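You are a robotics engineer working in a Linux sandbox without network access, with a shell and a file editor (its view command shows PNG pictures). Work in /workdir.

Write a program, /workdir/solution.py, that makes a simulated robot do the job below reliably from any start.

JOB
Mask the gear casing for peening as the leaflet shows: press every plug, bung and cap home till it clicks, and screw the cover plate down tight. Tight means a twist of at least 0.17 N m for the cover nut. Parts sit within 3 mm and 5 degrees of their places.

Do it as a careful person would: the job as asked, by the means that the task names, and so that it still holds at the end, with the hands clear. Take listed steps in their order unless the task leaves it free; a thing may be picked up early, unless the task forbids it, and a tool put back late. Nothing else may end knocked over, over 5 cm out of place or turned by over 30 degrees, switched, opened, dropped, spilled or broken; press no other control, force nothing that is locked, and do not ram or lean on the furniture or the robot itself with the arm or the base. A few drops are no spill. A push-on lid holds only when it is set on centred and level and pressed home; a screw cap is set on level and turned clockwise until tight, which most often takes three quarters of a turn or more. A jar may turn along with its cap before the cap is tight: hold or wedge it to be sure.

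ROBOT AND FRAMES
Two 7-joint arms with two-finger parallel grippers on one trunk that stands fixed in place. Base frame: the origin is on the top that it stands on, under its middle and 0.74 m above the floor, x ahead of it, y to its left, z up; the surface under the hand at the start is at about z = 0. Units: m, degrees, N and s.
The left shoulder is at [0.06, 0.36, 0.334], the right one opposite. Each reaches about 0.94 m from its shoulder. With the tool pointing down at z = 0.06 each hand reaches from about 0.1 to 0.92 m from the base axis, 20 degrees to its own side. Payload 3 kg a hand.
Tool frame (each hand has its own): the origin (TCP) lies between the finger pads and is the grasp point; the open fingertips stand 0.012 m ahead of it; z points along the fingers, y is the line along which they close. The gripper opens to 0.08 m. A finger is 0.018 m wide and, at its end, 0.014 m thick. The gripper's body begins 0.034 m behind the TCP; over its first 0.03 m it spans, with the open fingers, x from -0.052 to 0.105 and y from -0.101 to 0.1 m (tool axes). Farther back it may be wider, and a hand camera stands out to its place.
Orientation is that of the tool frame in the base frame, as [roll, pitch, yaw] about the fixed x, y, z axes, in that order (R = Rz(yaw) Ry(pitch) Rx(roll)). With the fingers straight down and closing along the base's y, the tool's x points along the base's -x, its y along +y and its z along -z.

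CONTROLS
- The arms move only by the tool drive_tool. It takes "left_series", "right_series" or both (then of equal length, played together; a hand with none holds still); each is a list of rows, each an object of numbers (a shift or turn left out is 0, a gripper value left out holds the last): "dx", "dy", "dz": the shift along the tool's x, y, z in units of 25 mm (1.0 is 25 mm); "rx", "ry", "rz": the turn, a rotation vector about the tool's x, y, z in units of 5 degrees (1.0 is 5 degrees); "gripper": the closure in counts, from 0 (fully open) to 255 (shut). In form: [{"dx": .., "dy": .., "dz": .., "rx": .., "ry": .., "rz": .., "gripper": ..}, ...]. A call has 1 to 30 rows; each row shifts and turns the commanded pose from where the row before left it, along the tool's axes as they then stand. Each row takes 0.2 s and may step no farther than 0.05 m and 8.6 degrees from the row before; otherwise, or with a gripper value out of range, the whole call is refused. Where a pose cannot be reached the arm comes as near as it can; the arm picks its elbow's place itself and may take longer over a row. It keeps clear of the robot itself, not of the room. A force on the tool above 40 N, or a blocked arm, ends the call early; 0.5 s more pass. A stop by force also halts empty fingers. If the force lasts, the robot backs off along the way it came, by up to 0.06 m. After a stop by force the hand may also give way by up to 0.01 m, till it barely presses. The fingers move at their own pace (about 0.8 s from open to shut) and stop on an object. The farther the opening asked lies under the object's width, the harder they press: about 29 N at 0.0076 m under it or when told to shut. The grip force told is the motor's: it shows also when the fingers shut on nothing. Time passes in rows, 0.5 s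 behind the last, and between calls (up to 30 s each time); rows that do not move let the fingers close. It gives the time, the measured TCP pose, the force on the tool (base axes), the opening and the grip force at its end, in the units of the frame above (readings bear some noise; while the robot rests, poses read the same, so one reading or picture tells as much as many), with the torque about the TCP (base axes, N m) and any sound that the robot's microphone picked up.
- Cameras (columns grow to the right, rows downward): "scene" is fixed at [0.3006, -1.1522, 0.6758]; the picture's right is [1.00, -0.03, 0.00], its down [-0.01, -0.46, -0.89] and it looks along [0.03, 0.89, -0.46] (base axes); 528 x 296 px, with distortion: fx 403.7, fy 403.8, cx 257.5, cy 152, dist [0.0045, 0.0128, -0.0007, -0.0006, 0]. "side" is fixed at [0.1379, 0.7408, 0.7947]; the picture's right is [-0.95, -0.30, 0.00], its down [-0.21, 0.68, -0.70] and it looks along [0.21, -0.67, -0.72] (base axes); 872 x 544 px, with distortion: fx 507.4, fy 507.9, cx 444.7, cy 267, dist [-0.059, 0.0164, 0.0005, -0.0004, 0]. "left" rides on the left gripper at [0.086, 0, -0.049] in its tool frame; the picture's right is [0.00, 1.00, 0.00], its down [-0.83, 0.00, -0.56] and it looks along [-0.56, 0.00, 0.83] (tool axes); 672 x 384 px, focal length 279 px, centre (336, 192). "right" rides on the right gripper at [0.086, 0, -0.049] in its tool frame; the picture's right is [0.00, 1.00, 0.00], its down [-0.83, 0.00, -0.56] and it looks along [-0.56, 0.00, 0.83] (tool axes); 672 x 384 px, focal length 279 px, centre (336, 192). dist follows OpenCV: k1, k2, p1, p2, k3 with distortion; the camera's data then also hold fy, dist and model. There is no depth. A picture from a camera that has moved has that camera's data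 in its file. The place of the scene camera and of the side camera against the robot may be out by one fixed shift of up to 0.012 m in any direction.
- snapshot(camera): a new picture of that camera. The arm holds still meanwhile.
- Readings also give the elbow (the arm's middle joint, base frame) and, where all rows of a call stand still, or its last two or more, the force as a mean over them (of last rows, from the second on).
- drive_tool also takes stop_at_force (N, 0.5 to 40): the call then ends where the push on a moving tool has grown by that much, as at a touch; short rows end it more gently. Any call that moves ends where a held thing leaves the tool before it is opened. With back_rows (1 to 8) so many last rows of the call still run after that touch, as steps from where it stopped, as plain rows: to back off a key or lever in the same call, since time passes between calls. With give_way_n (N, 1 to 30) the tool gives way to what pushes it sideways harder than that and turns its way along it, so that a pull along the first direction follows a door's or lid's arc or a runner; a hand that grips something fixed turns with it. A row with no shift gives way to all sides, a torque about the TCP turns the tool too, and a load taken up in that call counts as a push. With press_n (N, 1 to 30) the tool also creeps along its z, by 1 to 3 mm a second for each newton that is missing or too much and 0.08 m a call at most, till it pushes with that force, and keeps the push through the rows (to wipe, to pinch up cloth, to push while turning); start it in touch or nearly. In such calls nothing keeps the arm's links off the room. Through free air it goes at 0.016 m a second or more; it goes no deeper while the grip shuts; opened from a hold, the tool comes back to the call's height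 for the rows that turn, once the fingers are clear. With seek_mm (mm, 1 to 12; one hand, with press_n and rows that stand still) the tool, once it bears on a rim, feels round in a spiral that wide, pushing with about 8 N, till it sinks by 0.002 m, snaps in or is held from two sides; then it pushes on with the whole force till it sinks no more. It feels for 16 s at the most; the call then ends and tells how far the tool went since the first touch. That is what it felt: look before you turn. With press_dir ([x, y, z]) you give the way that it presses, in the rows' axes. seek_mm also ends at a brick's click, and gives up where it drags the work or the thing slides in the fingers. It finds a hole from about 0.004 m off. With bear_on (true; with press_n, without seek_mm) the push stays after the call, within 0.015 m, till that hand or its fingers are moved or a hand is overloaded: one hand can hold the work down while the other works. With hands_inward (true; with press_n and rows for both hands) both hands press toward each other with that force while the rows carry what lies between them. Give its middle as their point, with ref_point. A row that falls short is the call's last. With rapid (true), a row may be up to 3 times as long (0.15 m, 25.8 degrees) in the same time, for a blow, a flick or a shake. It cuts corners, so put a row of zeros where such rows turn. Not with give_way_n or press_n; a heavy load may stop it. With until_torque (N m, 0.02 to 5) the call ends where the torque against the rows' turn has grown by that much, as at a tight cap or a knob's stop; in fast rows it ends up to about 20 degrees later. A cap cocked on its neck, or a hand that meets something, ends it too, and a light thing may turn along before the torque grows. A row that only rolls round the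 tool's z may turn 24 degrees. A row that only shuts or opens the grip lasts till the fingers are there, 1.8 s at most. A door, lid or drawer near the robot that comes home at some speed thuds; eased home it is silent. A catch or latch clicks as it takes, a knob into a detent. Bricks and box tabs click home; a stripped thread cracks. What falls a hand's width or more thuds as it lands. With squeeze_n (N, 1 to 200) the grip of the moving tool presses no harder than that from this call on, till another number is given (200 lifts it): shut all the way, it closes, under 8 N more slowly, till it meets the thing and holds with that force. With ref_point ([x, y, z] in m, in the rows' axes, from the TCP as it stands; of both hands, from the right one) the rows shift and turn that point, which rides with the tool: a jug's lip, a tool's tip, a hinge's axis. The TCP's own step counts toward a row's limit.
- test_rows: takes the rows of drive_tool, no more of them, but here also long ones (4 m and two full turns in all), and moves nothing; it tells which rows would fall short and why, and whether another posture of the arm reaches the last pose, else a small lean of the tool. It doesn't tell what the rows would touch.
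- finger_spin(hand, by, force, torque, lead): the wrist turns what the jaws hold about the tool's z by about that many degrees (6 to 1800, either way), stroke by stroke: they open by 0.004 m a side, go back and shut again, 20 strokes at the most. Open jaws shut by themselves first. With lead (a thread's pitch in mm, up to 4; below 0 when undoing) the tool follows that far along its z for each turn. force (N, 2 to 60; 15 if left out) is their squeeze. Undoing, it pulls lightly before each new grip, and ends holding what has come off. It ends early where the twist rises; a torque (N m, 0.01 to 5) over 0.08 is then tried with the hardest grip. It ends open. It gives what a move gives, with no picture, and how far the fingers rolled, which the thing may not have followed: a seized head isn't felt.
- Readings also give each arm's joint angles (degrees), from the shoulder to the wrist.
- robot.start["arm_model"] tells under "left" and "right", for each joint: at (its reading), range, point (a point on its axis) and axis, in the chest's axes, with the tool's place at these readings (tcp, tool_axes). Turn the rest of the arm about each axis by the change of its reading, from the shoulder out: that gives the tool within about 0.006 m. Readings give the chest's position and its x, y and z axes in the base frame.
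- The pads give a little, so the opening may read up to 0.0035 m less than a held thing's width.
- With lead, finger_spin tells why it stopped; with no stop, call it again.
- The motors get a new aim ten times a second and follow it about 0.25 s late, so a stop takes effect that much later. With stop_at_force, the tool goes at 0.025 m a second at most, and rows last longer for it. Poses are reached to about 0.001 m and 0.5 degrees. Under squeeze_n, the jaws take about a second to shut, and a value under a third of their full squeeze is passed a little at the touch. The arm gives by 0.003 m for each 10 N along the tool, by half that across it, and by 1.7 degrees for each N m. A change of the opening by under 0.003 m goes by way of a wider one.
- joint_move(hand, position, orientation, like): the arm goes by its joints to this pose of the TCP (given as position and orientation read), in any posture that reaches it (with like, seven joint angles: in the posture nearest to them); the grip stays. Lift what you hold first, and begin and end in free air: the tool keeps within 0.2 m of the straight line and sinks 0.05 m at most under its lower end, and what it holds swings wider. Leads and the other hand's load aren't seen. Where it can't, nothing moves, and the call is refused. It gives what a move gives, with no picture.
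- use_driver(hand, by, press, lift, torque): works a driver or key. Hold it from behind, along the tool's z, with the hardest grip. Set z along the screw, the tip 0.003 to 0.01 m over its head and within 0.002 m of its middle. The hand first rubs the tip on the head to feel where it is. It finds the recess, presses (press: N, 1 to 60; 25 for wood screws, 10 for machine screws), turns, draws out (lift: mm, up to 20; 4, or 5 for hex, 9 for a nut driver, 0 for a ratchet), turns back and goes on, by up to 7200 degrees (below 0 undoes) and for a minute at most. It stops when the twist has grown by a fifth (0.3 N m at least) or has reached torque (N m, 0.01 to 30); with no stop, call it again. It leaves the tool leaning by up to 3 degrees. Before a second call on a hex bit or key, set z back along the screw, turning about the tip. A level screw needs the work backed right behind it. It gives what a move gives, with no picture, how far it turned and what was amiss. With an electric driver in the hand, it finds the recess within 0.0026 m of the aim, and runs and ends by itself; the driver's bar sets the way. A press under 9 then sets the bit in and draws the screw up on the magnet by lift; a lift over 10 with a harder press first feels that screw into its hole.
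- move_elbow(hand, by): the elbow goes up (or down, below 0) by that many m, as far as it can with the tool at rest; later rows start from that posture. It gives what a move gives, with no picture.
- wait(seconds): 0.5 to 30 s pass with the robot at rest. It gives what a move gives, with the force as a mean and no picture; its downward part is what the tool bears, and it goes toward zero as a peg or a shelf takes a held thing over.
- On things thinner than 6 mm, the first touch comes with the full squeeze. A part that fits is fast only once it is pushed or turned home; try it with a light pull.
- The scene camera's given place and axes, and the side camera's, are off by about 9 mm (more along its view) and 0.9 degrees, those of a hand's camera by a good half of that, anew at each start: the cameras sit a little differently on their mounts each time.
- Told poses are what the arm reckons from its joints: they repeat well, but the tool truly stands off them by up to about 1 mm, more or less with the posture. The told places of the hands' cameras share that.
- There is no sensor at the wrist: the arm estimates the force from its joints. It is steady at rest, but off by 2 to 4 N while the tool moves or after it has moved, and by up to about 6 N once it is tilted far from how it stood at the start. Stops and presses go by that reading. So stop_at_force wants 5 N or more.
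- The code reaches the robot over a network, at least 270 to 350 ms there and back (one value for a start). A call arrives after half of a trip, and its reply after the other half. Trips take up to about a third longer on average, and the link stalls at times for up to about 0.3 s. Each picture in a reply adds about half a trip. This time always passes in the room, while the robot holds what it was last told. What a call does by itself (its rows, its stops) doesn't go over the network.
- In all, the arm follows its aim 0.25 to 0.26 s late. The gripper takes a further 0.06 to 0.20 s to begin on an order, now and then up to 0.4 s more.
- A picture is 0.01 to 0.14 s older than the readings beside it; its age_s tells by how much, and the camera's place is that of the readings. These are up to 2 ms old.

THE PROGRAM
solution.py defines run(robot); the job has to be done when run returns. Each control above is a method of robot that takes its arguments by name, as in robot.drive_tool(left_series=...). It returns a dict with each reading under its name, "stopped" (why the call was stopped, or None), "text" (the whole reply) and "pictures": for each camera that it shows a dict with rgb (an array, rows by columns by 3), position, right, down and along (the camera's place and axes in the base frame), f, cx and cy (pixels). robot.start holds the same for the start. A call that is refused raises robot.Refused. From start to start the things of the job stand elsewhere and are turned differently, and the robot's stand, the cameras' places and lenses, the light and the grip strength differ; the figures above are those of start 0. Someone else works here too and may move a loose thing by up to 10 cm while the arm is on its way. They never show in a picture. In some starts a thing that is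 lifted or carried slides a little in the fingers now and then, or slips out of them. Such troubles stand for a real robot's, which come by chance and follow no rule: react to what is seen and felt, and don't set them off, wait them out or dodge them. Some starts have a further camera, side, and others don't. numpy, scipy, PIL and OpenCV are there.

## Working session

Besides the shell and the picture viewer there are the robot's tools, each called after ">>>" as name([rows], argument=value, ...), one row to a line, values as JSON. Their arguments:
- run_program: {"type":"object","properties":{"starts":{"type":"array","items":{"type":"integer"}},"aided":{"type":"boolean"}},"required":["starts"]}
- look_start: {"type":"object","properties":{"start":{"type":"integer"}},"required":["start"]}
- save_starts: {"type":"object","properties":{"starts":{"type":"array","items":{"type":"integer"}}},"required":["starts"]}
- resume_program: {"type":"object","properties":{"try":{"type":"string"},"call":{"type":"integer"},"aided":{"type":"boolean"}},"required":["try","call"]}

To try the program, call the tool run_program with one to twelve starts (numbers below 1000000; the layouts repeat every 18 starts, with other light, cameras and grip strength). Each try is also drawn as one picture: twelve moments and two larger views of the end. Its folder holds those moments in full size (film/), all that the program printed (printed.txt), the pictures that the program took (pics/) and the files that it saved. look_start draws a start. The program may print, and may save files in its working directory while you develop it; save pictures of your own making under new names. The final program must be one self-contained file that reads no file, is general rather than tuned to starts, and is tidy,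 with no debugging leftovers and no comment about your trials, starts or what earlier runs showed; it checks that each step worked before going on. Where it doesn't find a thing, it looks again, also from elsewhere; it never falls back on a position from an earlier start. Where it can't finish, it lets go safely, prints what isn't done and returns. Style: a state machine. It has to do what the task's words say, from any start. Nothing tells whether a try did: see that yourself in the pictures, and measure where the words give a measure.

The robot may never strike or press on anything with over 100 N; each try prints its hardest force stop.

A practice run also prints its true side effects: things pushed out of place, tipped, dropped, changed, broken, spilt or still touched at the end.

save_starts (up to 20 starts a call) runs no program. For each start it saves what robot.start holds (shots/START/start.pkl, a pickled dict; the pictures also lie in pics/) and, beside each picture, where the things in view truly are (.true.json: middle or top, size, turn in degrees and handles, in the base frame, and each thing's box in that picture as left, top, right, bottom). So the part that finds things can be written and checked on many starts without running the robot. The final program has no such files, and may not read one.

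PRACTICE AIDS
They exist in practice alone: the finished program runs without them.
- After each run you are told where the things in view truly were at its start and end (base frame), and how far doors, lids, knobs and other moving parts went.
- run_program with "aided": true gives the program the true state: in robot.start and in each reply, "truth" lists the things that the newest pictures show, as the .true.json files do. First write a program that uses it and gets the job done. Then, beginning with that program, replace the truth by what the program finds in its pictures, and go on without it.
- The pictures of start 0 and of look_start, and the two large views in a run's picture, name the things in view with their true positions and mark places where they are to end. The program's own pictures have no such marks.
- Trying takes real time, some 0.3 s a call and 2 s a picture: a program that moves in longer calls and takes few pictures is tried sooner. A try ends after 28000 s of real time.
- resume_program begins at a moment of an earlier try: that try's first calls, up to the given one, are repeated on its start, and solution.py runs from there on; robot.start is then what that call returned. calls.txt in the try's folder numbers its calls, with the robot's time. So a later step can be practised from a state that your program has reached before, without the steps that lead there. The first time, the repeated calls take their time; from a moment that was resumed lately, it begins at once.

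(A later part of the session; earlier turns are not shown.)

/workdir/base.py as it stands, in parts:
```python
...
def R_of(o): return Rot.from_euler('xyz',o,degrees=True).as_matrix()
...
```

```bash
cd /workdir; cat mkexp.sh; cat base.py; cat exp.py; cat ba.py; cat mont.py; ls runs; ls runs/010_start0 runs/010_start0/pics
```

```text
#!/bin/bash
cd /workdir; (cat src/a_geo.py; sed 's/class Arm:/class Arm2:/' src/b_arm.py; cat base.py exp.py -) > solution.py
import numpy as np, pickle, time
from scipy.spatial.transform import Rotation as Rot
def R_of(o): return Rot.from_euler('xyz',o,degrees=True).as_matrix()
def o_of(R): return [float(v) for v in Rot.from_matrix(R).as_euler('xyz',degrees=True)]
def Rz(a): return Rot.from_euler('z',a,degrees=True).as_matrix()
def Ry(a): return Rot.from_euler('y',a,degrees=True).as_matrix()
def Rx(a): return Rot.from_euler('x',a,degrees=True).as_matrix()
DOWN=np.diag([-1.,1,-1])
def down(yaw=0,tilt=0): return Rz(yaw)@DOWN@Ry(tilt)
class B:
    def __init__(s,robot):
        s.r=robot; s.last=dict(robot.start); s.log=[]
    def up(s,x,show=False):
        s.last.update(x)
        if show: print(x['text'])
        return x
    def pose(s,h): return np.array(s.last[h+'_position']),R_of(s.last[h+'_orientation'])
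    def rows(s,h,p,R,step=0.04,ang=8,g=None):
        p0,R0=s.pose(h)
        rv=Rot.from_matrix(R0.T@R).as_rotvec()
        n=int(max(1,np.ceil(np.linalg.norm(p-p0)/step),np.ceil(np.degrees(np.linalg.norm(rv))/ang)))
        out=[];Rc=R0
        for i in range(n):
            d=Rc.T@(p-p0)/n/0.025; w=np.degrees(rv)/n/5
            row=dict(dx=d[0],dy=d[1],dz=d[2],rx=w[0],ry=w[1],rz=w[2])
            row={k:float(v) for k,v in row.items()}
            if g is not None: row['gripper']=g
            out.append(row); Rc=Rc@Rot.from_rotvec(rv/n).as_matrix()
        return out
    def go(s,h,p,R,step=0.04,ang=8,g=None,show=False,**k):
        p=np.array(p,float)
        rows=s.rows(h,p,R,step,ang,g)
        for i in range(0,len(rows),30):
            x=s.up(s.r.drive_tool(**{h+'_series':rows[i:i+30]},**k),show)
            if x['stopped']: print('STOP',x['stopped']); break
        p1,R1=s.pose(h)
        print(h,'go',np.round(p,4),'err',np.round((p1-p)*1000,1),round(np.degrees(Rot.from_matrix(R1.T@R).magnitude()),2),'t',x['t'],list(x['pictures']),s.last[h+'_joint angles'])
        return x
    def snap(s,c):
        x=s.up(s.r.snapshot(camera=c))
        d={k:v for k,v in s.last.items() if k not in('pictures','arm_model')}; d['pic']=x['pictures'][c]; d['cam']=c
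        s.log.append(d); return x
    def save(s,n='log.pkl'): pickle.dump(s.log,open(n,'wb'))
class Arm:
    def __init__(s,m,chest):
        s.at=np.array(m['at']);s.lo,s.hi=np.array(m['range']).T
        s.pt=np.array(m['point'])+chest;ax=np.array(m['axis']);s.ax=ax/np.linalg.norm(ax,axis=1)[:,None]
        u,_,vt=np.linalg.svd(np.array(m['tool_axes']).T);s.R=u@vt;s.p=np.array(m['tcp'])+chest
    def fk(s,q):
        R=np.eye(3);t=np.zeros(3);P=[];A=[]
        for i in range(7):
            P.append(R@s.pt[i]+t);A.append(R@s.ax[i])
            Q=Rot.from_rotvec(s.ax[i]*np.radians(q[i]-s.at[i])).as_matrix()
            t=t+R@(s.pt[i]-Q@s.pt[i]);R=R@Q
        return R@s.p+t,R@s.R,np.array(P),np.array(A)
    def ik(s,p,R,q0,qn=None):
        q=np.array(q0,float)
        for it in range(150):
            p1,R1,P,A=s.fk(q);e=np.r_[p-p1,0.2*Rot.from_matrix(R@R1.T).as_rotvec()]
            J=np.vstack([np.cross(A,p1-P).T,0.2*A.T]);Ji=J.T@np.linalg.inv(J@J.T+1e-4*np.eye(6))
            dq=np.degrees(Ji@e)
            if qn is not None and it<100: dq+=(np.eye(7)-Ji@J)@((qn-q)*np.array([.5,.1,1,.1,.5,.1,.05]))*0.3
            q=np.clip(q+dq/max(1,abs(dq).max()/15),s.lo+2,s.hi-2)
        return q,np.linalg.norm(e)
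NOM=np.array([15,0,10,130,0,50,10.])
def setup(b):
    b.arm={h:Arm(b.r.start['arm_model'][h],np.array([0,0,0.3339])) for h in('left','right')}
    def jm(h,p,R):
        best=None
        for q7 in(-150,-50,60):
            q0=NOM.copy();q0[6]=q7
            q,e=b.arm[h].ik(np.array(p),R,q0,NOM)
            if best is None or e<best[1]-1e-4: best=(q,e)
        try:
            x=b.up(b.r.joint_move(hand=h,position=[float(v) for v in p],orientation=o_of(R),like=[float(v) for v in best[0]]))
            b.cmd[h]=(np.array(p,float),R)
            print('jm',h,np.round(p,3),x['stopped'],np.round(best[0]),round(best[1],4),b.last[h+'_joint angles'],x['t']); return True
        except b.r.Refused as e: print('refused',e); return False
    b.jm=jm; b.cmd={h:b.pose(h) for h in('left','right')}
    def rep(h,tag,x):
        extra=[l[:260].replace('stopped in row','STOP').replace('the force on the tool','F').replace("the commanded pose now lies on the row's line, as far along as the tool got",'') for l in x['text'].split('\n') if not l.startswith(('left_','right_','chest','t:','left joints','right joints','stops so far'))]
        print(tag,*np.round(np.array(b.last[h+'_position'])*1000,1),'y',b.last[h+'_orientation'][2],'q7',b.last[h+'_joint angles'][6],'F',*b.last[h+'_ft_force'],'Tz',b.last[h+'_torque'][2],'g',round(b.last[h+'_gripper_width']*1000,1),*extra)
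    b.rep=rep
    def drv(h,rows,tag='',**k):
        x=b.up(b.r.drive_tool(**{h+'_series':rows},**k)); rep(h,tag,x); return x
    b.drv=drv
    def mv(h,p,R,step=0.02,tag='mv',g=None,**k):
        rows=b.rows(h,np.array(p,float),R,step,8,g); return drv(h,rows+[{}]*(0 if k else 2),tag,**k)
    b.mv=mv
def cnt(w): return int(round(255*(1-w/0.08)))
SELF=np.where(BALL_JOINT>=4)[0]; SELF=SELF[SELF>=16]; COL=np.where(BALL_JOINT<=1)[0][:7]
def gap(a,ra,b,rb):
    return (np.linalg.norm(a[:,:,None]-b[:,None] if b.ndim==3 else a[:,:,None]-b[None,None],axis=-1)-ra[:,None]-rb[None]).min((1,2))
def setup2(b):
    setup(b)
    b.A={h:Arm2(h,b.r.start['arm_model'][h],np.array([0,0,.334])) for h in HANDS}
    def clear(h,Q):
        o='left' if h=='right' else 'right'
        B=b.A[h].balls(Q);O=b.A[o].balls(np.array(b.last[o+'_joint angles']))[0]
        own=gap(B[:,SELF],BALL_RADIUS[SELF],B[:,COL],BALL_RADIUS[COL])
        ft=gap(B[:,SELF],BALL_RADIUS[SELF],b.A[h].foot[:,:3],b.A[h].foot[:,3])
        ma=gap(B[:,8:],BALL_RADIUS[8:],MAST_BALLS[:,:3],MAST_BALLS[:,3])
        F=np.vstack([np.c_[O,BALL_RADIUS],b.A[o].foot]);ot=gap(B[:,8:],BALL_RADIUS[8:],F[:,:3],F[:,3])
        return np.c_[own,ft,ma,ot]
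    b.clear=clear
    def best(h,p,R,lift=0.0):
        Q,m=b.A[h].postures(Pose(np.array(p,float),R),2)
        if lift:
            Q2,m2=b.A[h].postures(Pose(np.array(p,float)-[0,0,lift],R),2); m=np.minimum(m,m2)
        Q=Q[m>2];m=m[m>2]
        if not len(Q): return None
        c=clear(h,Q).min(1);q0=np.array(b.last[h+'_joint angles'])
        cost=abs(Q-q0).sum(1)/400+abs(Q[:,2])/100+abs(Q[:,4])/100+np.maximum(0,15-m)/5+np.maximum(0,0.04-c)*100
        return Q[cost.argmin()]
    def jm(h,p,R,lift=0.0):
        q=best(h,p,R,lift)
        if q is None: print('no IK',p); return False
        try:
            x=b.up(b.r.joint_move(hand=h,position=[float(v) for v in p],orientation=o_of(R),like=[float(v) for v in q]))
            print('jm',h,np.round(p,3),x['stopped'],np.round(q),b.last[h+'_joint angles'],x['t']); return True
        except b.r.Refused as e: print('refused',e,np.round(q)); return False
    b.jm=jm
C=np.array([0.340,0.068,0.062])
def pick(b,h,xy,z,R,w,snap=True):
    p=np.r_[xy,z]
    b.jm(h,np.r_[xy,0.17],R); b.up(b.r.drive_tool(**{h+'_series':b.rows(h,p+[0,0,0.04],R,g=cnt(w))+[{}]}))
    if snap: b.snap(h)
    b.up(b.r.drive_tool(**{h+'_series':b.rows(h,p,R,0.01)+[{},{}]}))
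    b.drv(h,[{'gripper':255}],'grip')
    b.up(b.r.drive_tool(**{h+'_series':b.rows(h,np.r_[xy,0.17],R)}))
    if snap: b.snap(h)
def over(b,h,p,R):
    p=np.array(p); b.jm(h,np.r_[p[:2],0.17],R)
    b.up(b.r.drive_tool(**{h+'_series':b.rows(h,p,R,0.02)+[{},{}]}))
    b.mv(h,p,R,tag='over')
def steps(b,h,n,dz,fmax=30):
    for i in range(n):
        x=b.drv(h,[{'dz':dz/25},{},{}],'  step')
        if b.last[h+'_ft_force'][2]>fmax or 'click' in x['text']: break
def leave(b,h,w):
    b.drv(h,[{'gripper':cnt(w)}],'open'); p,R=b.pose(h)
    b.up(b.r.drive_tool(**{h+'_series':b.rows(h,p+[0,0,0.04],R)})); b.snap(h)
    b.up(b.r.drive_tool(**{h+'_series':b.rows(h,np.r_[p[:2],0.17],R)}))
import pickle,numpy as np,cv2
from base import *
from scipy.optimize import least_squares
from scipy.ndimage import map_coordinates
L=pickle.load(open('runs/003_start0/log.pkl','rb'))
L2=pickle.load(open('runs/002_start0/log.pkl','rb'))
V=[d for d in L+L2 if d['cam'] in('left','right') and abs(d[d['cam']+'_position'][1])<0.2]
for d in V:
    p=d['pic'];h=d['cam']
    d['Rc']=np.array([p['right'],p['down'],p['along']]).T;u,_,vt=np.linalg.svd(d['Rc']);d['Rc']=u@vt; d['pc']=np.array(p['position'])
    d['Rt']=R_of(d[h+'_orientation']);d['pt']=np.array(d[h+'_position'])
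    d['g']=cv2.GaussianBlur(p['rgb'].astype(np.float32).mean(2),(0,0),0.6)
    if __name__=='__main__': print(h,np.round(d['Rt'].T@(d['pc']-d['pt'])*1000,1),np.round((d['Rt'].T@d['Rc']).ravel(),4))
H=[(-72,-126,4),(-72,20,4),(-72,126,4),(72,-126,4),(72,20,4),(72,126,4),(-24,126,7),(24,126,7),(0,-12,12),(0,66,18)]
# params: holes x,y,z,r ; window x,y,z,hx,hy ; hand-eye 2x6; per view 3
P0=np.array([[342+x,65+y,62,r] for x,y,r in H],float)
W0=np.array([342,-27,60,20,11.])
def proj(d,he,X,dv):
    pc=d['pc']*1000+d['Rc']@he[:3]+dv; Rc=d['Rc']@Rot.from_rotvec(he[3:]/1000).as_matrix()
    q=(X-pc)@Rc
    return q[:,:2]/q[:,2:]*279+[336-.5,192-.5],q[:,2]
a=np.linspace(0,2*np.pi,32,endpoint=False)
def pts(P,W,eps=0):
    X=[np.c_[x+r*np.cos(a+eps),y+r*np.sin(a+eps),z+0*a] for x,y,z,r in P]
    x,y,z,hx,hy=W; t=np.linspace(-1,1,8); e=eps*10
    X+=[np.c_[x+hx+0*t,y+t*(hy-5)+e,z+0*t],np.c_[x-hx+0*t,y+t*(hy-5)-e,z+0*t],np.c_[x+t*(hx-5)-e,y+hy+0*t,z+0*t],np.c_[x+t*(hx-5)+e,y-hy+0*t,z+0*t]]
    return np.vstack(X)
def unpack(x): return x[:40].reshape(10,4),x[40:45],{'left':x[45:51],'right':x[51:57]},x[57:].reshape(-1,3)
def measure(x,rng):
    P,W,he,dv=unpack(x);M=[]
    for i,d in enumerate(V):
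        u,z=proj(d,he[d['cam']],pts(P,W),dv[i]);u2,_=proj(d,he[d['cam']],pts(P,W,0.01),dv[i])
        t=u2-u;t/=np.linalg.norm(t,axis=1)[:,None];n=np.c_[-t[:,1],t[:,0]]
        s=np.arange(-rng,rng+.01,0.25)
        S=u[:,None]+n[:,None]*s[None,:,None]
        I=np.log(map_coordinates(d['g'],[S[...,1],S[...,0]],order=1,mode='nearest')+25)
        G=np.gradient(I,axis=1); k=G.argmax(1); g=G.max(1)
        ok=(k>0)&(k<len(s)-1)&(g>0.02)&(u[:,0]>8)&(u[:,0]<664)&(u[:,1]>8)&(u[:,1]<285)&(z>0)
        M.append((np.where(ok)[0],(u+n*s[k][:,None])[ok],n[ok]))
    return M
def res(x,M,sv):
    P,W,he,dv=unpack(x);X=pts(P,W);r=[]
    for i,d in enumerate(V):
        idx,m,n=M[i];u,_=proj(d,he[d['cam']],X[idx],dv[i]);r.append(((u-m)*n).sum(1))
    return np.concatenate(r+[dv.ravel()*sv,he['left']*.02,he['right']*.02])
if __name__=='__main__':
  x=np.r_[P0.ravel(),W0,np.zeros(12),np.zeros(3*len(V))]
  for rng,sv in((8,10),(6,10),(4,6),(3,4),(2,4),(2,4)):
    M=measure(x,rng)
    s=least_squares(res,x,args=(M,sv),loss='soft_l1',f_scale=0.5,max_nfev=25);x=s.x;print(rng,len(s.fun),np.median(abs(s.fun)))
  P,W,he,dv=unpack(x);np.set_printoptions(suppress=True,precision=2,linewidth=150)
  print(P-[342,65,0,0]);print(W-[342,65,0,0,0]);print(he);print(dv.T)
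  np.save('ba.npy',x)
import sys,cv2,numpy as np,os
def mont(files,out,cols=2,scale=1.0,crop=None,label=True):
    ims=[]
    for f in files:
        a=cv2.imread(f) if isinstance(f,str) else f
        if crop: a=a[crop[1]:crop[3],crop[0]:crop[2]]
        if scale!=1: a=cv2.resize(a,None,fx=scale,fy=scale,interpolation=cv2.INTER_CUBIC if scale>1 else cv2.INTER_AREA)
        a=np.ascontiguousarray(a)
        if isinstance(f,str) and label: cv2.putText(a,os.path.basename(f)[:-4],(4,16),0,0.5,(255,0,255),1)
        ims.append(a)
    h=max(a.shape[0] for a in ims);w=max(a.shape[1] for a in ims)
    ims=[cv2.copyMakeBorder(a,0,h-a.shape[0]+2,0,w-a.shape[1]+2,0) for a in ims]
    while len(ims)%cols: ims.append(np.zeros_like(ims[0]))
    cv2.imwrite(out,np.vstack([np.hstack(ims[i:i+cols]) for i in range(0,len(ims),cols)]))
if __name__=='__main__':
    import argparse
    p=argparse.ArgumentParser();p.add_argument('f',nargs='+');p.add_argument('-o',default='v/m.png');p.add_argument('-c',type=int,default=2);p.add_argument('-s',type=float,default=1);p.add_argument('-r',type=int,nargs=4)
    a=p.parse_args();mont(a.f,a.o,a.c,a.s,a.r)
002_start0
003_start0
004_start0
005_start0
006_start0
007_start0
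008_start0
009_start0
010_start0
010_start13
010_start17
010_start2
010_start3
010_start5
010_start6
010_start8
runs/010_start0:
calls.txt
film
film.png
log.pkl
pics
printed.txt
solution.py

runs/010_start0/pics:
000_left.json
000_left.png
000_right.json
000_right.png
000_scene.json
000_scene.png
000_side.json
000_side.png
003_right.json
003_right.png
004_left.json
004_left.png
007_right.json
007_right.png
009_right.json
009_right.png
012_right.json
012_right.png
016_left.json
016_left.png
018_left.json
018_left.png
020_left.json
020_left.png
```

```bash
cd /workdir; python3 mont.py runs/010_start0/pics/0{03,04,07,09,12,16,18,20}_*.png -o v/m.png -c 2; python3 mont.py runs/010_start8/pics/0{0[1-9],1?,2?}_*.png -o v/m2.png -c 2; cat all.txt | head -80
```

```text
--- 0 [0.526, 0.2535, 0.3809] [180.0, 0.1, 180.0] [0.5734, -0.2029, 0.2781] [-180.0, 0.0, 180.0] [0.0001, -0.0001, 0.3339]
   cover nut [0.161, -0.149, 0.008] [0.025, 0.025, 0.015] -14.0 0 [0.0, 0.015] 
   cover plate [0.292, -0.215, 0.009] [0.046, 0.102, 0.01] 0.0 0 [0.004, 0.014] 
   large bung [0.191, 0.071, 0.017] [0.052, 0.052, 0.033] -43.0 0 [0.0, 0.033] 
   small bung [0.502, -0.188, 0.017] [0.04, 0.04, 0.033] -125.0 0 [0.0, 0.033] 
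   small plug [0.201, 0.272, 0.017] [0.016, 0.016, 0.033] -108.0 0 [0.0, 0.033] 
   small plug [0.232, 0.203, 0.027] [0.016, 0.016, 0.033] -162.0 0 [0.01, 0.043] 
   small plug [0.24, 0.361, 0.017] [0.016, 0.016, 0.033] -151.0 0 [0.0, 0.033] 
   small plug [0.268, 0.404, 0.017] [0.016, 0.016, 0.033] -66.0 0 [0.0, 0.033] 
   small plug [0.441, 0.446, 0.017] [0.016, 0.016, 0.033] -55.0 0 [0.0, 0.033] 
   small plug [0.515, 0.31, 0.017] [0.016, 0.016, 0.033] -19.0 0 [0.0, 0.033] 
   stud cap [0.179, -0.321, 0.011] [0.015, 0.015, 0.022] -56.0 0 [0.0, 0.022] 
   stud cap [0.247, -0.417, 0.011] [0.015, 0.015, 0.022] -49.0 0 [0.0, 0.022] 
   stud cap [0.337, -0.414, 0.011] [0.015, 0.015, 0.022] -68.0 0 [0.0, 0.022] 
   stud cap [0.477, -0.073, 0.011] [0.015, 0.015, 0.022] 33.0 0 [0.0, 0.022] 
   wide plug [0.388, 0.484, 0.017] [0.023, 0.023, 0.033] 171.0 8 [-0.001, 0.036] 
   wide plug [0.394, 0.455, 0.013] [0.023, 0.023, 0.033] 74.0 74 [-0.004, 0.029] 
--- 1 [0.5124, 0.1706, 0.3569] [180.0, 0.0, 180.0] [0.4554, -0.2381, 0.3323] [180.0, 0.0, -179.9] [-0.0, 0.0002, 0.334]
   cover nut [0.503, -0.047, 0.008]  136.0 0 [0.0, 0.015] 
   cover plate [0.292, -0.265, 0.009]  0.0 0 [0.004, 0.014] 
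   large bung [0.152, -0.069, 0.017]  17.0 0 [0.0, 0.033] 
   small bung [0.553, -0.31, 0.017]  -13.0 0 [0.0, 0.033] 
   small plug [0.207, 0.099, 0.017]  157.0 0 [0.0, 0.033] 
   small plug [0.218, 0.029, 0.017]  -54.0 0 [0.0, 0.033] 
   small plug [0.244, 0.372, 0.017]  27.0 0 [0.0, 0.033] 
   small plug [0.247, 0.419, 0.017]  103.0 0 [0.0, 0.033] 
   small plug [0.466, 0.286, 0.02]  -19.0 96 [0.007, 0.032] 
   small plug [0.513, 0.182, 0.017]  -136.0 0 [0.0, 0.033] 
   stud cap [0.209, -0.188, 0.011]  -20.0 0 [0.0, 0.022] 
   stud cap [0.254, -0.449, 0.011]  -89.0 0 [0.0, 0.022] 
   stud cap [0.484, 0.123, 0.011]  -171.0 0 [0.0, 0.022] 
   stud cap [0.494, -0.196, 0.011]  -18.0 0 [0.0, 0.022] 
   wide plug [0.266, 0.192, 0.017]  -56.0 0 [0.0, 0.033] 
   wide plug [0.489, 0.232, 0.011]  -74.0 101 [-0.006, 0.027] 
--- 2 [0.4534, 0.5178, 0.381] [-180.0, 0.0, -179.9] [0.5728, 0.0099, 0.3097] [180.0, 0.0, -180.0] [0.0, -0.0001, 0.3338]
   cover nut [0.083, 0.115, 0.008]  28.0 0 [0.0, 0.015] 
   cover plate [0.32, -0.065, 0.009]  -84.0 0 [0.004, 0.014] 
   large bung [0.46, -0.027, 0.021]  178.0 0 [0.004, 0.037] 
   small bung [0.46, -0.144, 0.021]  73.0 0 [0.004, 0.037] 
   small plug [0.297, 0.455, 0.017]  -158.0 0 [0.0, 0.033] 
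   small plug [0.336, 0.653, 0.008]  -176.0 96 [-0.005, 0.02] 
   small plug [0.414, 0.624, 0.029]  -12.0 0 [0.012, 0.045] 
   small plug [0.429, 0.486, 0.029]  -77.0 0 [0.012, 0.045] 
   small plug [0.456, 0.556, 0.029]  -102.0 0 [0.012, 0.045] 
   small plug [0.468, 0.599, 0.017]  134.0 0 [0.0, 0.033] 
   stud cap [0.192, -0.027, 0.011]  54.0 0 [0.0, 0.022] 
   stud cap [0.211, -0.212, 0.011]  39.0 0 [0.0, 0.022] 
   stud cap [0.38, -0.013, 0.015]  -148.0 0 [0.004, 0.026] 
   stud cap [0.482, 0.183, 0.011]  -41.0 0 [0.0, 0.022] 
   wide plug [0.385, 0.663, 0.017]  41.0 0 [0.0, 0.033] 
   wide plug [0.474, 0.377, 0.011]  -133.0 101 [-0.006, 0.027] 
--- 3 [0.637, 0.209, 0.3055] [180.0, 0.1, -179.9] [0.491, -0.3124, 0.3004] [180.0, 0.0, -180.0] [-0.0, 0.0001, 0.3339]
   cover nut [0.575, -0.256, 0.008]  7.0 0 [0.0, 0.015] 
   cover plate [0.242, -0.143, 0.009]  131.0 0 [0.004, 0.014] 
   large bung [0.335, -0.369, 0.017]  160.0 0 [0.0, 0.033] 
   small bung [0.326, -0.189, 0.021]  -90.0 0 [0.004, 0.037] 
   small plug [0.157, 0.1, 0.017]  15.0 0 [0.0, 0.033] 
   small plug [0.187, 0.179, 0.027]  84.0 0 [0.01, 0.043] 
   small plug [0.203, 0.464, 0.017]  -131.0 0 [0.0, 0.033] 
   small plug [0.222, 0.297, 0.017]  57.0 0 [0.0, 0.033] 
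   small plug [0.411, 0.429, 0.017]  -11.0 0 [0.0, 0.033] 
   small plug [0.464, 0.39, 0.017]  135.0 0 [0.0, 0.033] 
   stud cap [0.081, -0.043, 0.011]  115.0 0 [0.0, 0.022] 
   stud cap [0.333, -0.096, 0.015]  25.0 0 [0.004, 0.026] 
   stud cap [0.433, 0.122, 0.011]  -176.0 0 [0.0, 0.022] 
   stud cap [0.465, -0.167, 0.011]  44.0 0 [0.0, 0.022] 
   wide plug [0.334, 0.348, 0.029]  141.0 0 [0.012, 0.045] 
   wide plug [0.403, 0.479, 0.017]  -179.0 0 [0.0, 0.033] 
--- 4 [0.5282, 0.4527, 0.3533] [180.0, 0.0, -179.9] [0.5538, -0.0804, 0.3057] [180.0, 0.0, -179.9] [0.0001, 0.0001, 0.334]
   cover nut [0.47, -0.067, 0.008]  -18.0 0 [0.0, 0.015] 
   cover plate [0.296, -0.302, 0.005]  96.0 0 [0.0, 0.01] 
   large bung [0.378, -0.094, 0.021]  -168.0 0 [0.004, 0.037] 
   small bung [0.165, 0.049, 0.017]  48.0 0 [0.0, 0.033] 
   small plug [0.286, 0.637, 0.017]  59.0 0 [0.0, 0.033] 
   small plug [0.33, 0.423, 0.029]  -68.0 0 [0.012, 0.045] 
   small plug [0.343, 0.586, 0.008]  179.0 96 [-0.005, 0.02] 
   small plug [0.376, 0.428, 0.017]  138.0 0 [0.0, 0.033] 
   small plug [0.431, 0.243, 0.017]  -10.0 0 [0.0, 0.033] 
   small plug [0.438, 0.562, 0.017]  146.0 0 [0.0, 0.033] 
   stud cap [0.141, -0.156, 0.011]  164.0 0 [0.0, 0.022] 
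```

View /workdir/v/m.png

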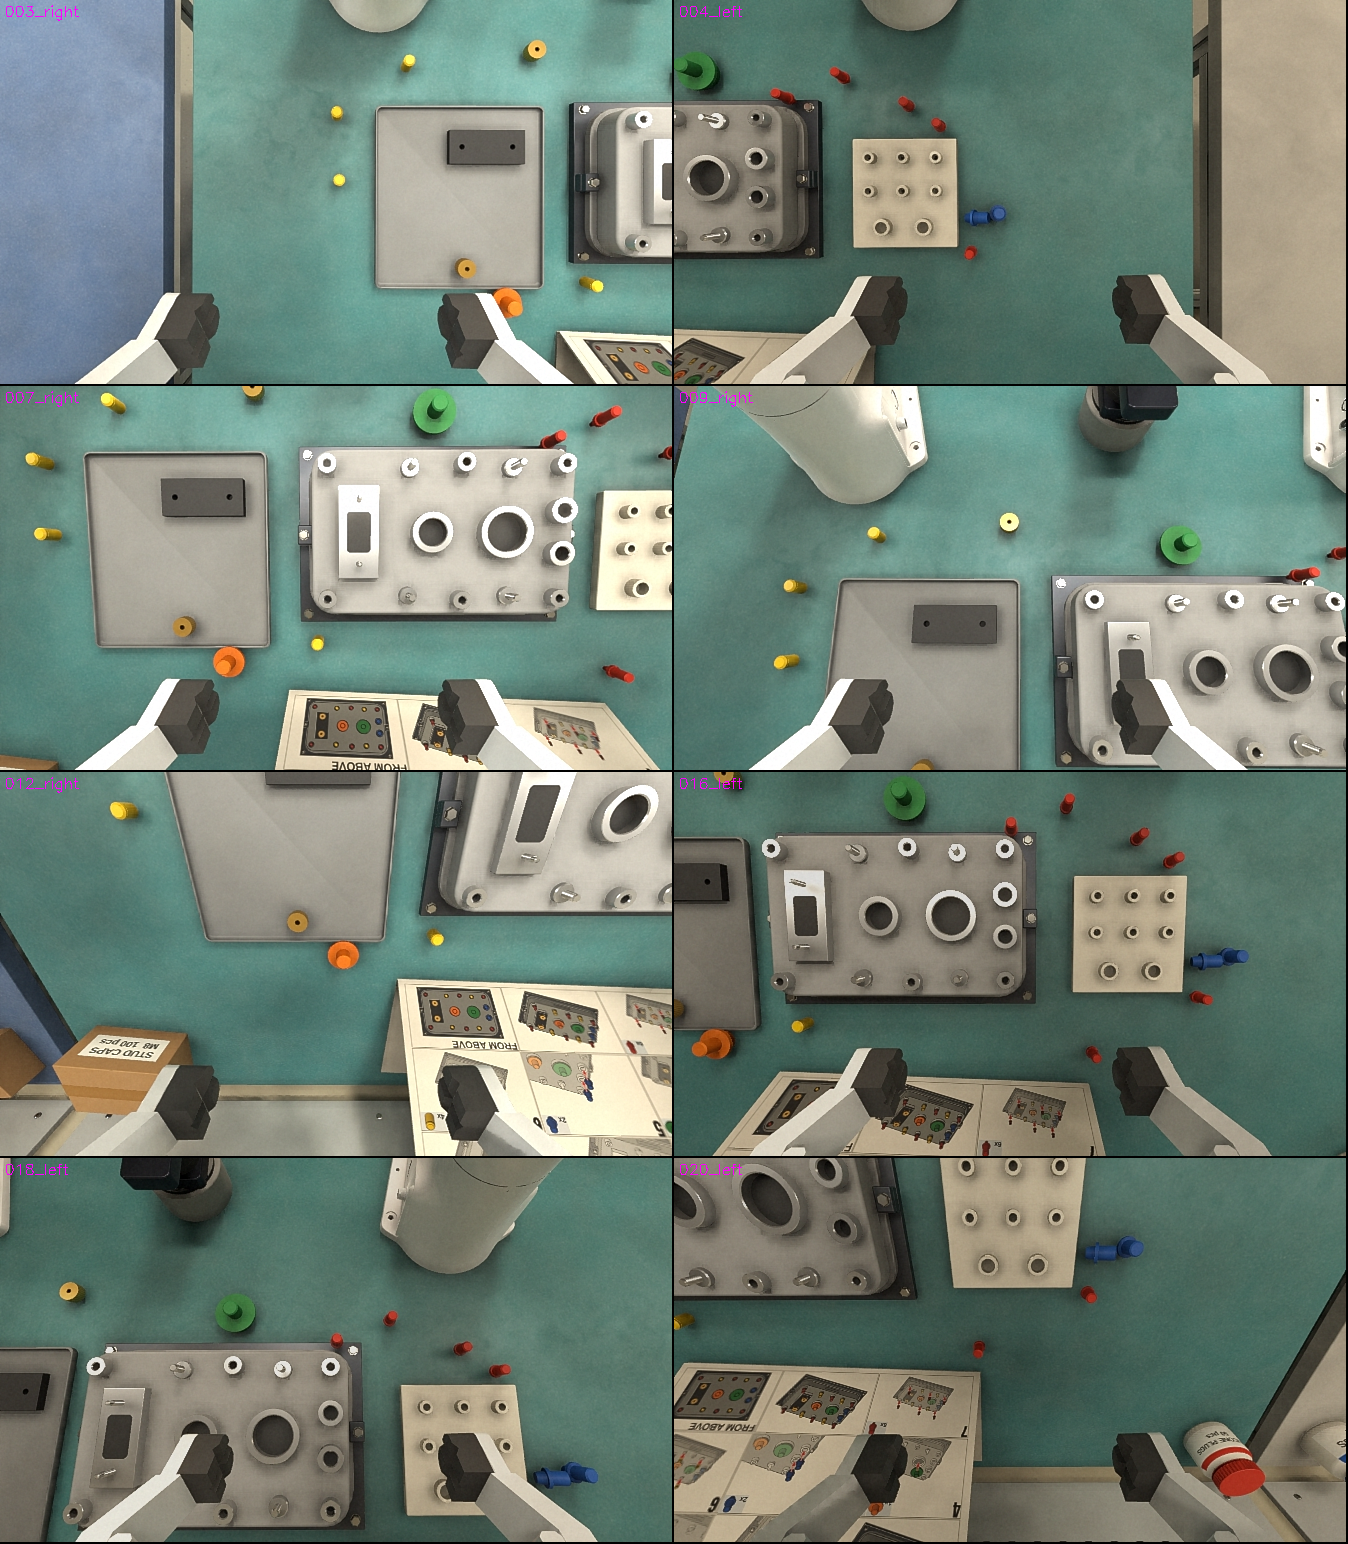

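View /workdir/v/m2.png

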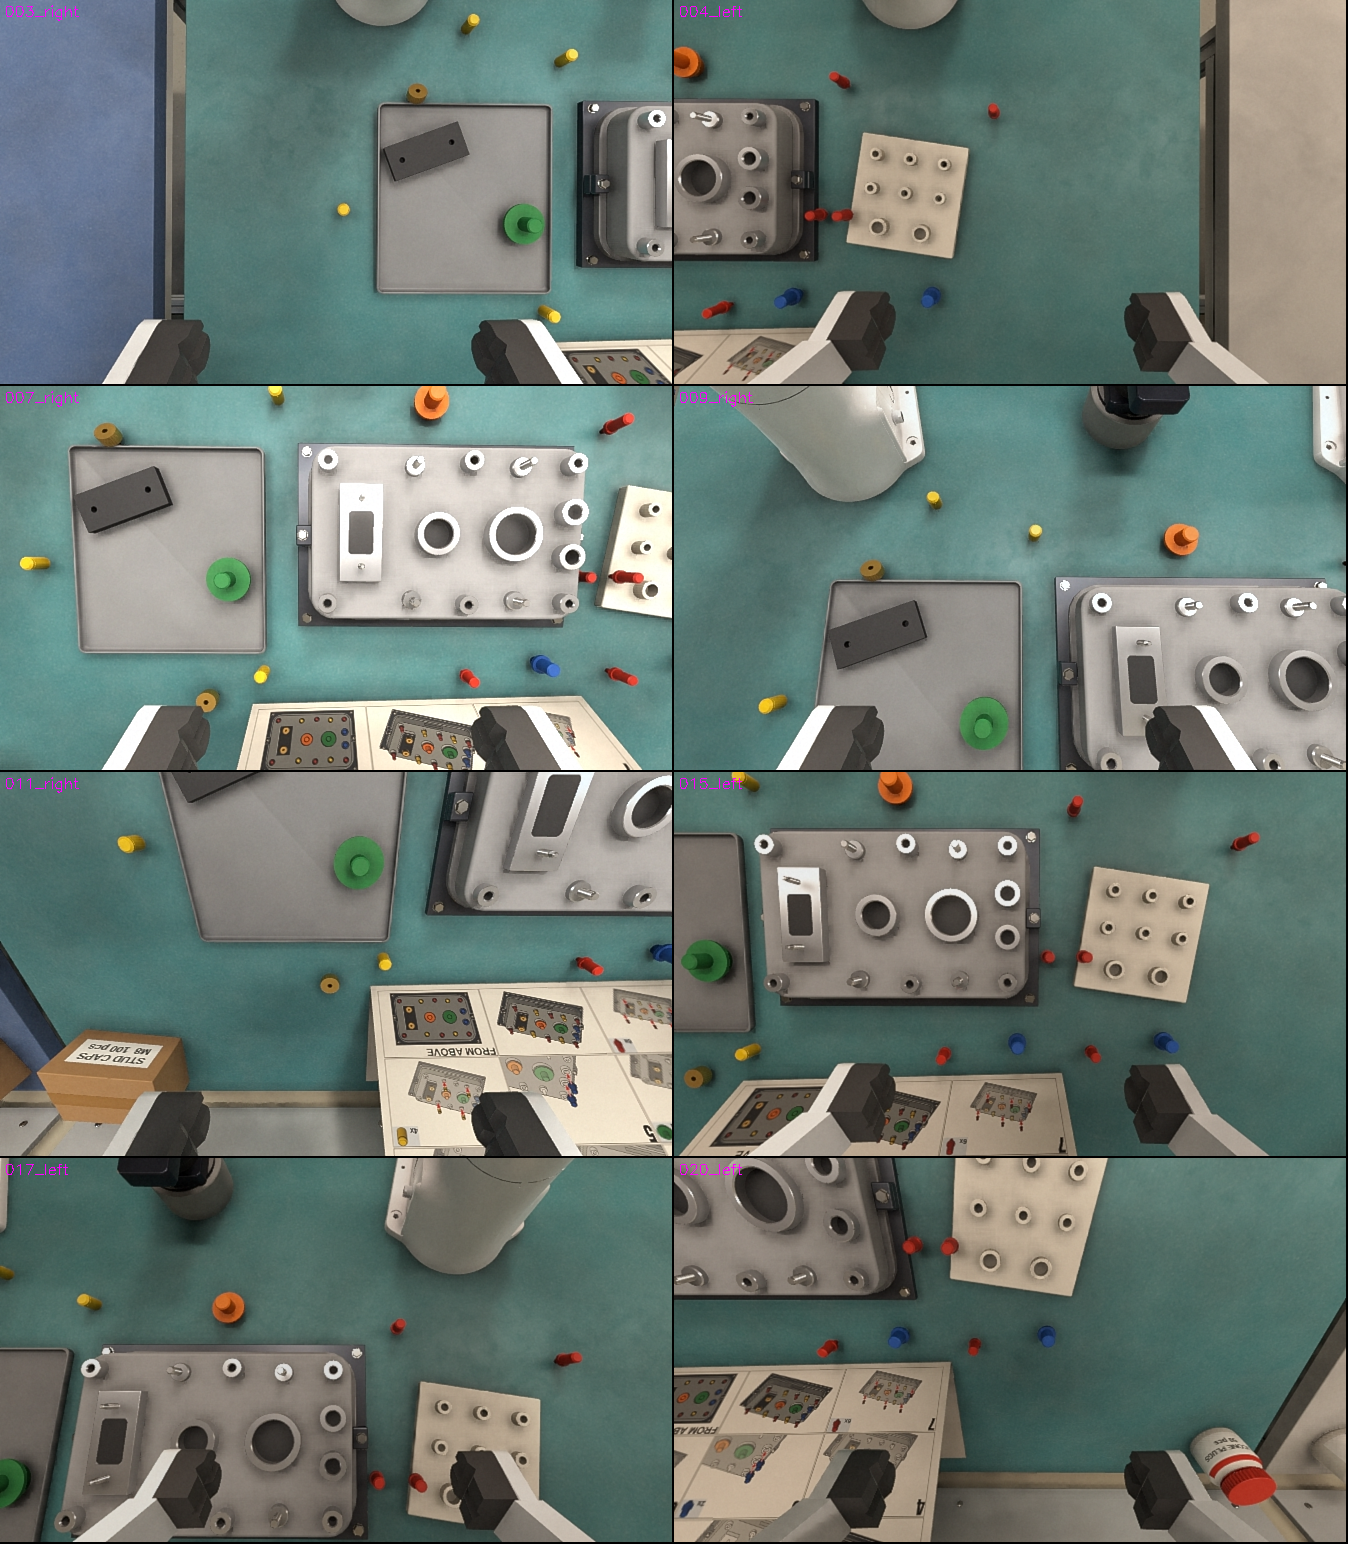

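```bash
cd /workdir; for s in 2 3 5 6 13 17; do ls runs/010_start$s/pics/*.png | grep -v 000_ | head -8 | awk 'NR==1||NR==2||NR==3||NR==6'; done > v/l.txt; python3 mont.py $(head -12 v/l.txt) -o v/m.png -c 3 -s 0.9;  python3 mont.py $(tail -12 v/l.txt) -o v/m2.png -c 3 -s 0.9; python3 - <<'E'
import pickle,numpy as np
from base import *
np.set_printoptions(suppress=True,precision=4,linewidth=150)
for s in range(18):
    d=pickle.load(open(f'shots/{s}/start.pkl','rb'))
    o=[]
    for h in('left','right'):
        p=d['pictures'][h];Rt=R_of(d[h+'_orientation']);pt=np.array(d[h+'_position'])
        o+=[np.round(Rt.T@(np.array(p['position'])-pt)*1000,1),np.round(Rt.T@p['along'],3),p['f'],p['cx'],p['cy'],p['rgb'].shape]
    print(s,*o,[k for k in p if k not in('rgb','position','right','down','along','f','cx','cy')])
E
```

```text
0 [ 86.    0.7 -49. ] [-0.561 -0.001  0.828] 279.0 336.0 192.0 (384, 672, 3) [ 85.7  -1.1 -48.6] [-0.562 -0.     0.828] 279.0 336.0 192.0 (384, 672, 3) ['age_s']
1 [ 86.9   0.3 -48.9] [-0.562  0.     0.827] 279.0 336.0 192.0 (384, 672, 3) [ 84.2  -0.1 -48.8] [-0.563 -0.001  0.827] 279.0 336.0 192.0 (384, 672, 3) ['age_s']
2 [ 85.7  -0.9 -49. ] [-0.562 -0.     0.827] 279.0 336.0 192.0 (384, 672, 3) [ 86.9   0.7 -48.5] [-0.563 -0.     0.827] 279.0 336.0 192.0 (384, 672, 3) ['age_s']
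3 [ 85.    0.6 -48.8] [-0.564 -0.001  0.826] 279.0 336.0 192.0 (384, 672, 3) [ 87.   -1.2 -48.7] [-0.564 -0.001  0.826] 279.0 336.0 192.0 (384, 672, 3) ['age_s']
4 [ 86.9   0.6 -49.1] [-0.561  0.     0.828] 279.0 336.0 192.0 (384, 672, 3) [ 84.5  -0.7 -48.6] [-0.561  0.001  0.828] 279.0 336.0 192.0 (384, 672, 3) ['age_s']
5 [ 85.3  -0.6 -48.7] [-0.562  0.     0.827] 279.0 336.0 192.0 (384, 672, 3) [ 87.5   0.3 -48.4] [-0.562  0.001  0.827] 279.0 336.0 192.0 (384, 672, 3) ['age_s']
6 [ 86.4   1.  -49. ] [-0.563 -0.001  0.826] 279.0 336.0 192.0 (384, 672, 3) [ 81.3  -1.4 -43. ] [-0.562 -0.     0.827] 279.0 336.0 192.0 (384, 672, 3) ['age_s']
7 [ 85.9   0.9 -49. ] [-0.563 -0.001  0.826] 279.0 336.0 192.0 (384, 672, 3) [ 85.7  -1.7 -48.5] [-0.563 -0.001  0.826] 279.0 336.0 192.0 (384, 672, 3) ['age_s']
8 [ 86.1  -0.6 -49. ] [-0.563  0.001  0.826] 279.0 336.0 192.0 (384, 672, 3) [ 86.1   1.4 -48.8] [-0.562  0.001  0.827] 279.0 336.0 192.0 (384, 672, 3) ['age_s']
9 [ 86.2   0.6 -49. ] [-0.562 -0.002  0.827] 279.0 336.0 192.0 (384, 672, 3) [ 85.1  -1.1 -48.6] [-0.562 -0.002  0.827] 279.0 336.0 192.0 (384, 672, 3) ['age_s']
10 [ 86.7   0.2 -48.8] [-0.563  0.     0.826] 279.0 336.0 192.0 (384, 672, 3) [ 85.   -0.1 -48.6] [-0.562  0.001  0.827] 279.0 336.0 192.0 (384, 672, 3) ['age_s']
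11 [ 85.6   1.  -48.8] [-0.563 -0.001  0.827] 279.0 336.0 192.0 (384, 672, 3) [ 86.3  -1.2 -48.5] [-0.562 -0.     0.827] 279.0 336.0 192.0 (384, 672, 3) ['age_s']
12 [ 85.9   1.  -48.8] [-0.562 -0.001  0.827] 279.0 336.0 192.0 (384, 672, 3) [ 86.1  -1.4 -48.6] [-0.562  0.     0.827] 279.0 336.0 192.0 (384, 672, 3) ['age_s']
13 [ 86.4  -0.6 -48.7] [-0.563 -0.     0.827] 279.0 336.0 192.0 (384, 672, 3) [ 86.    1.2 -48.5] [-0.563  0.     0.826] 279.0 336.0 192.0 (384, 672, 3) ['age_s']
14 [ 86.7  -0.3 -49. ] [-0.563 -0.     0.827] 279.0 336.0 192.0 (384, 672, 3) [ 85.    1.1 -48.4] [-0.563  0.     0.827] 279.0 336.0 192.0 (384, 672, 3) ['age_s']
15 [ 86.4   1.  -49.1] [-0.565 -0.001  0.825] 279.0 336.0 192.0 (384, 672, 3) [ 85.4  -1.1 -48.5] [-0.564 -0.001  0.826] 279.0 336.0 192.0 (384, 672, 3) ['age_s']
16 [ 85.2  -0.2 -49.3] [-0.561  0.     0.828] 279.0 336.0 192.0 (384, 672, 3) [ 87.5  -0.1 -48.3] [-0.562 -0.     0.827] 279.0 336.0 192.0 (384, 672, 3) ['age_s']
17 [ 86.7  -0.4 -48.9] [-0.562 -0.001  0.827] 279.0 336.0 192.0 (384, 672, 3) [ 85.2   0.7 -48.7] [-0.562 -0.001  0.827] 279.0 336.0 192.0 (384, 672, 3) ['age_s']
```

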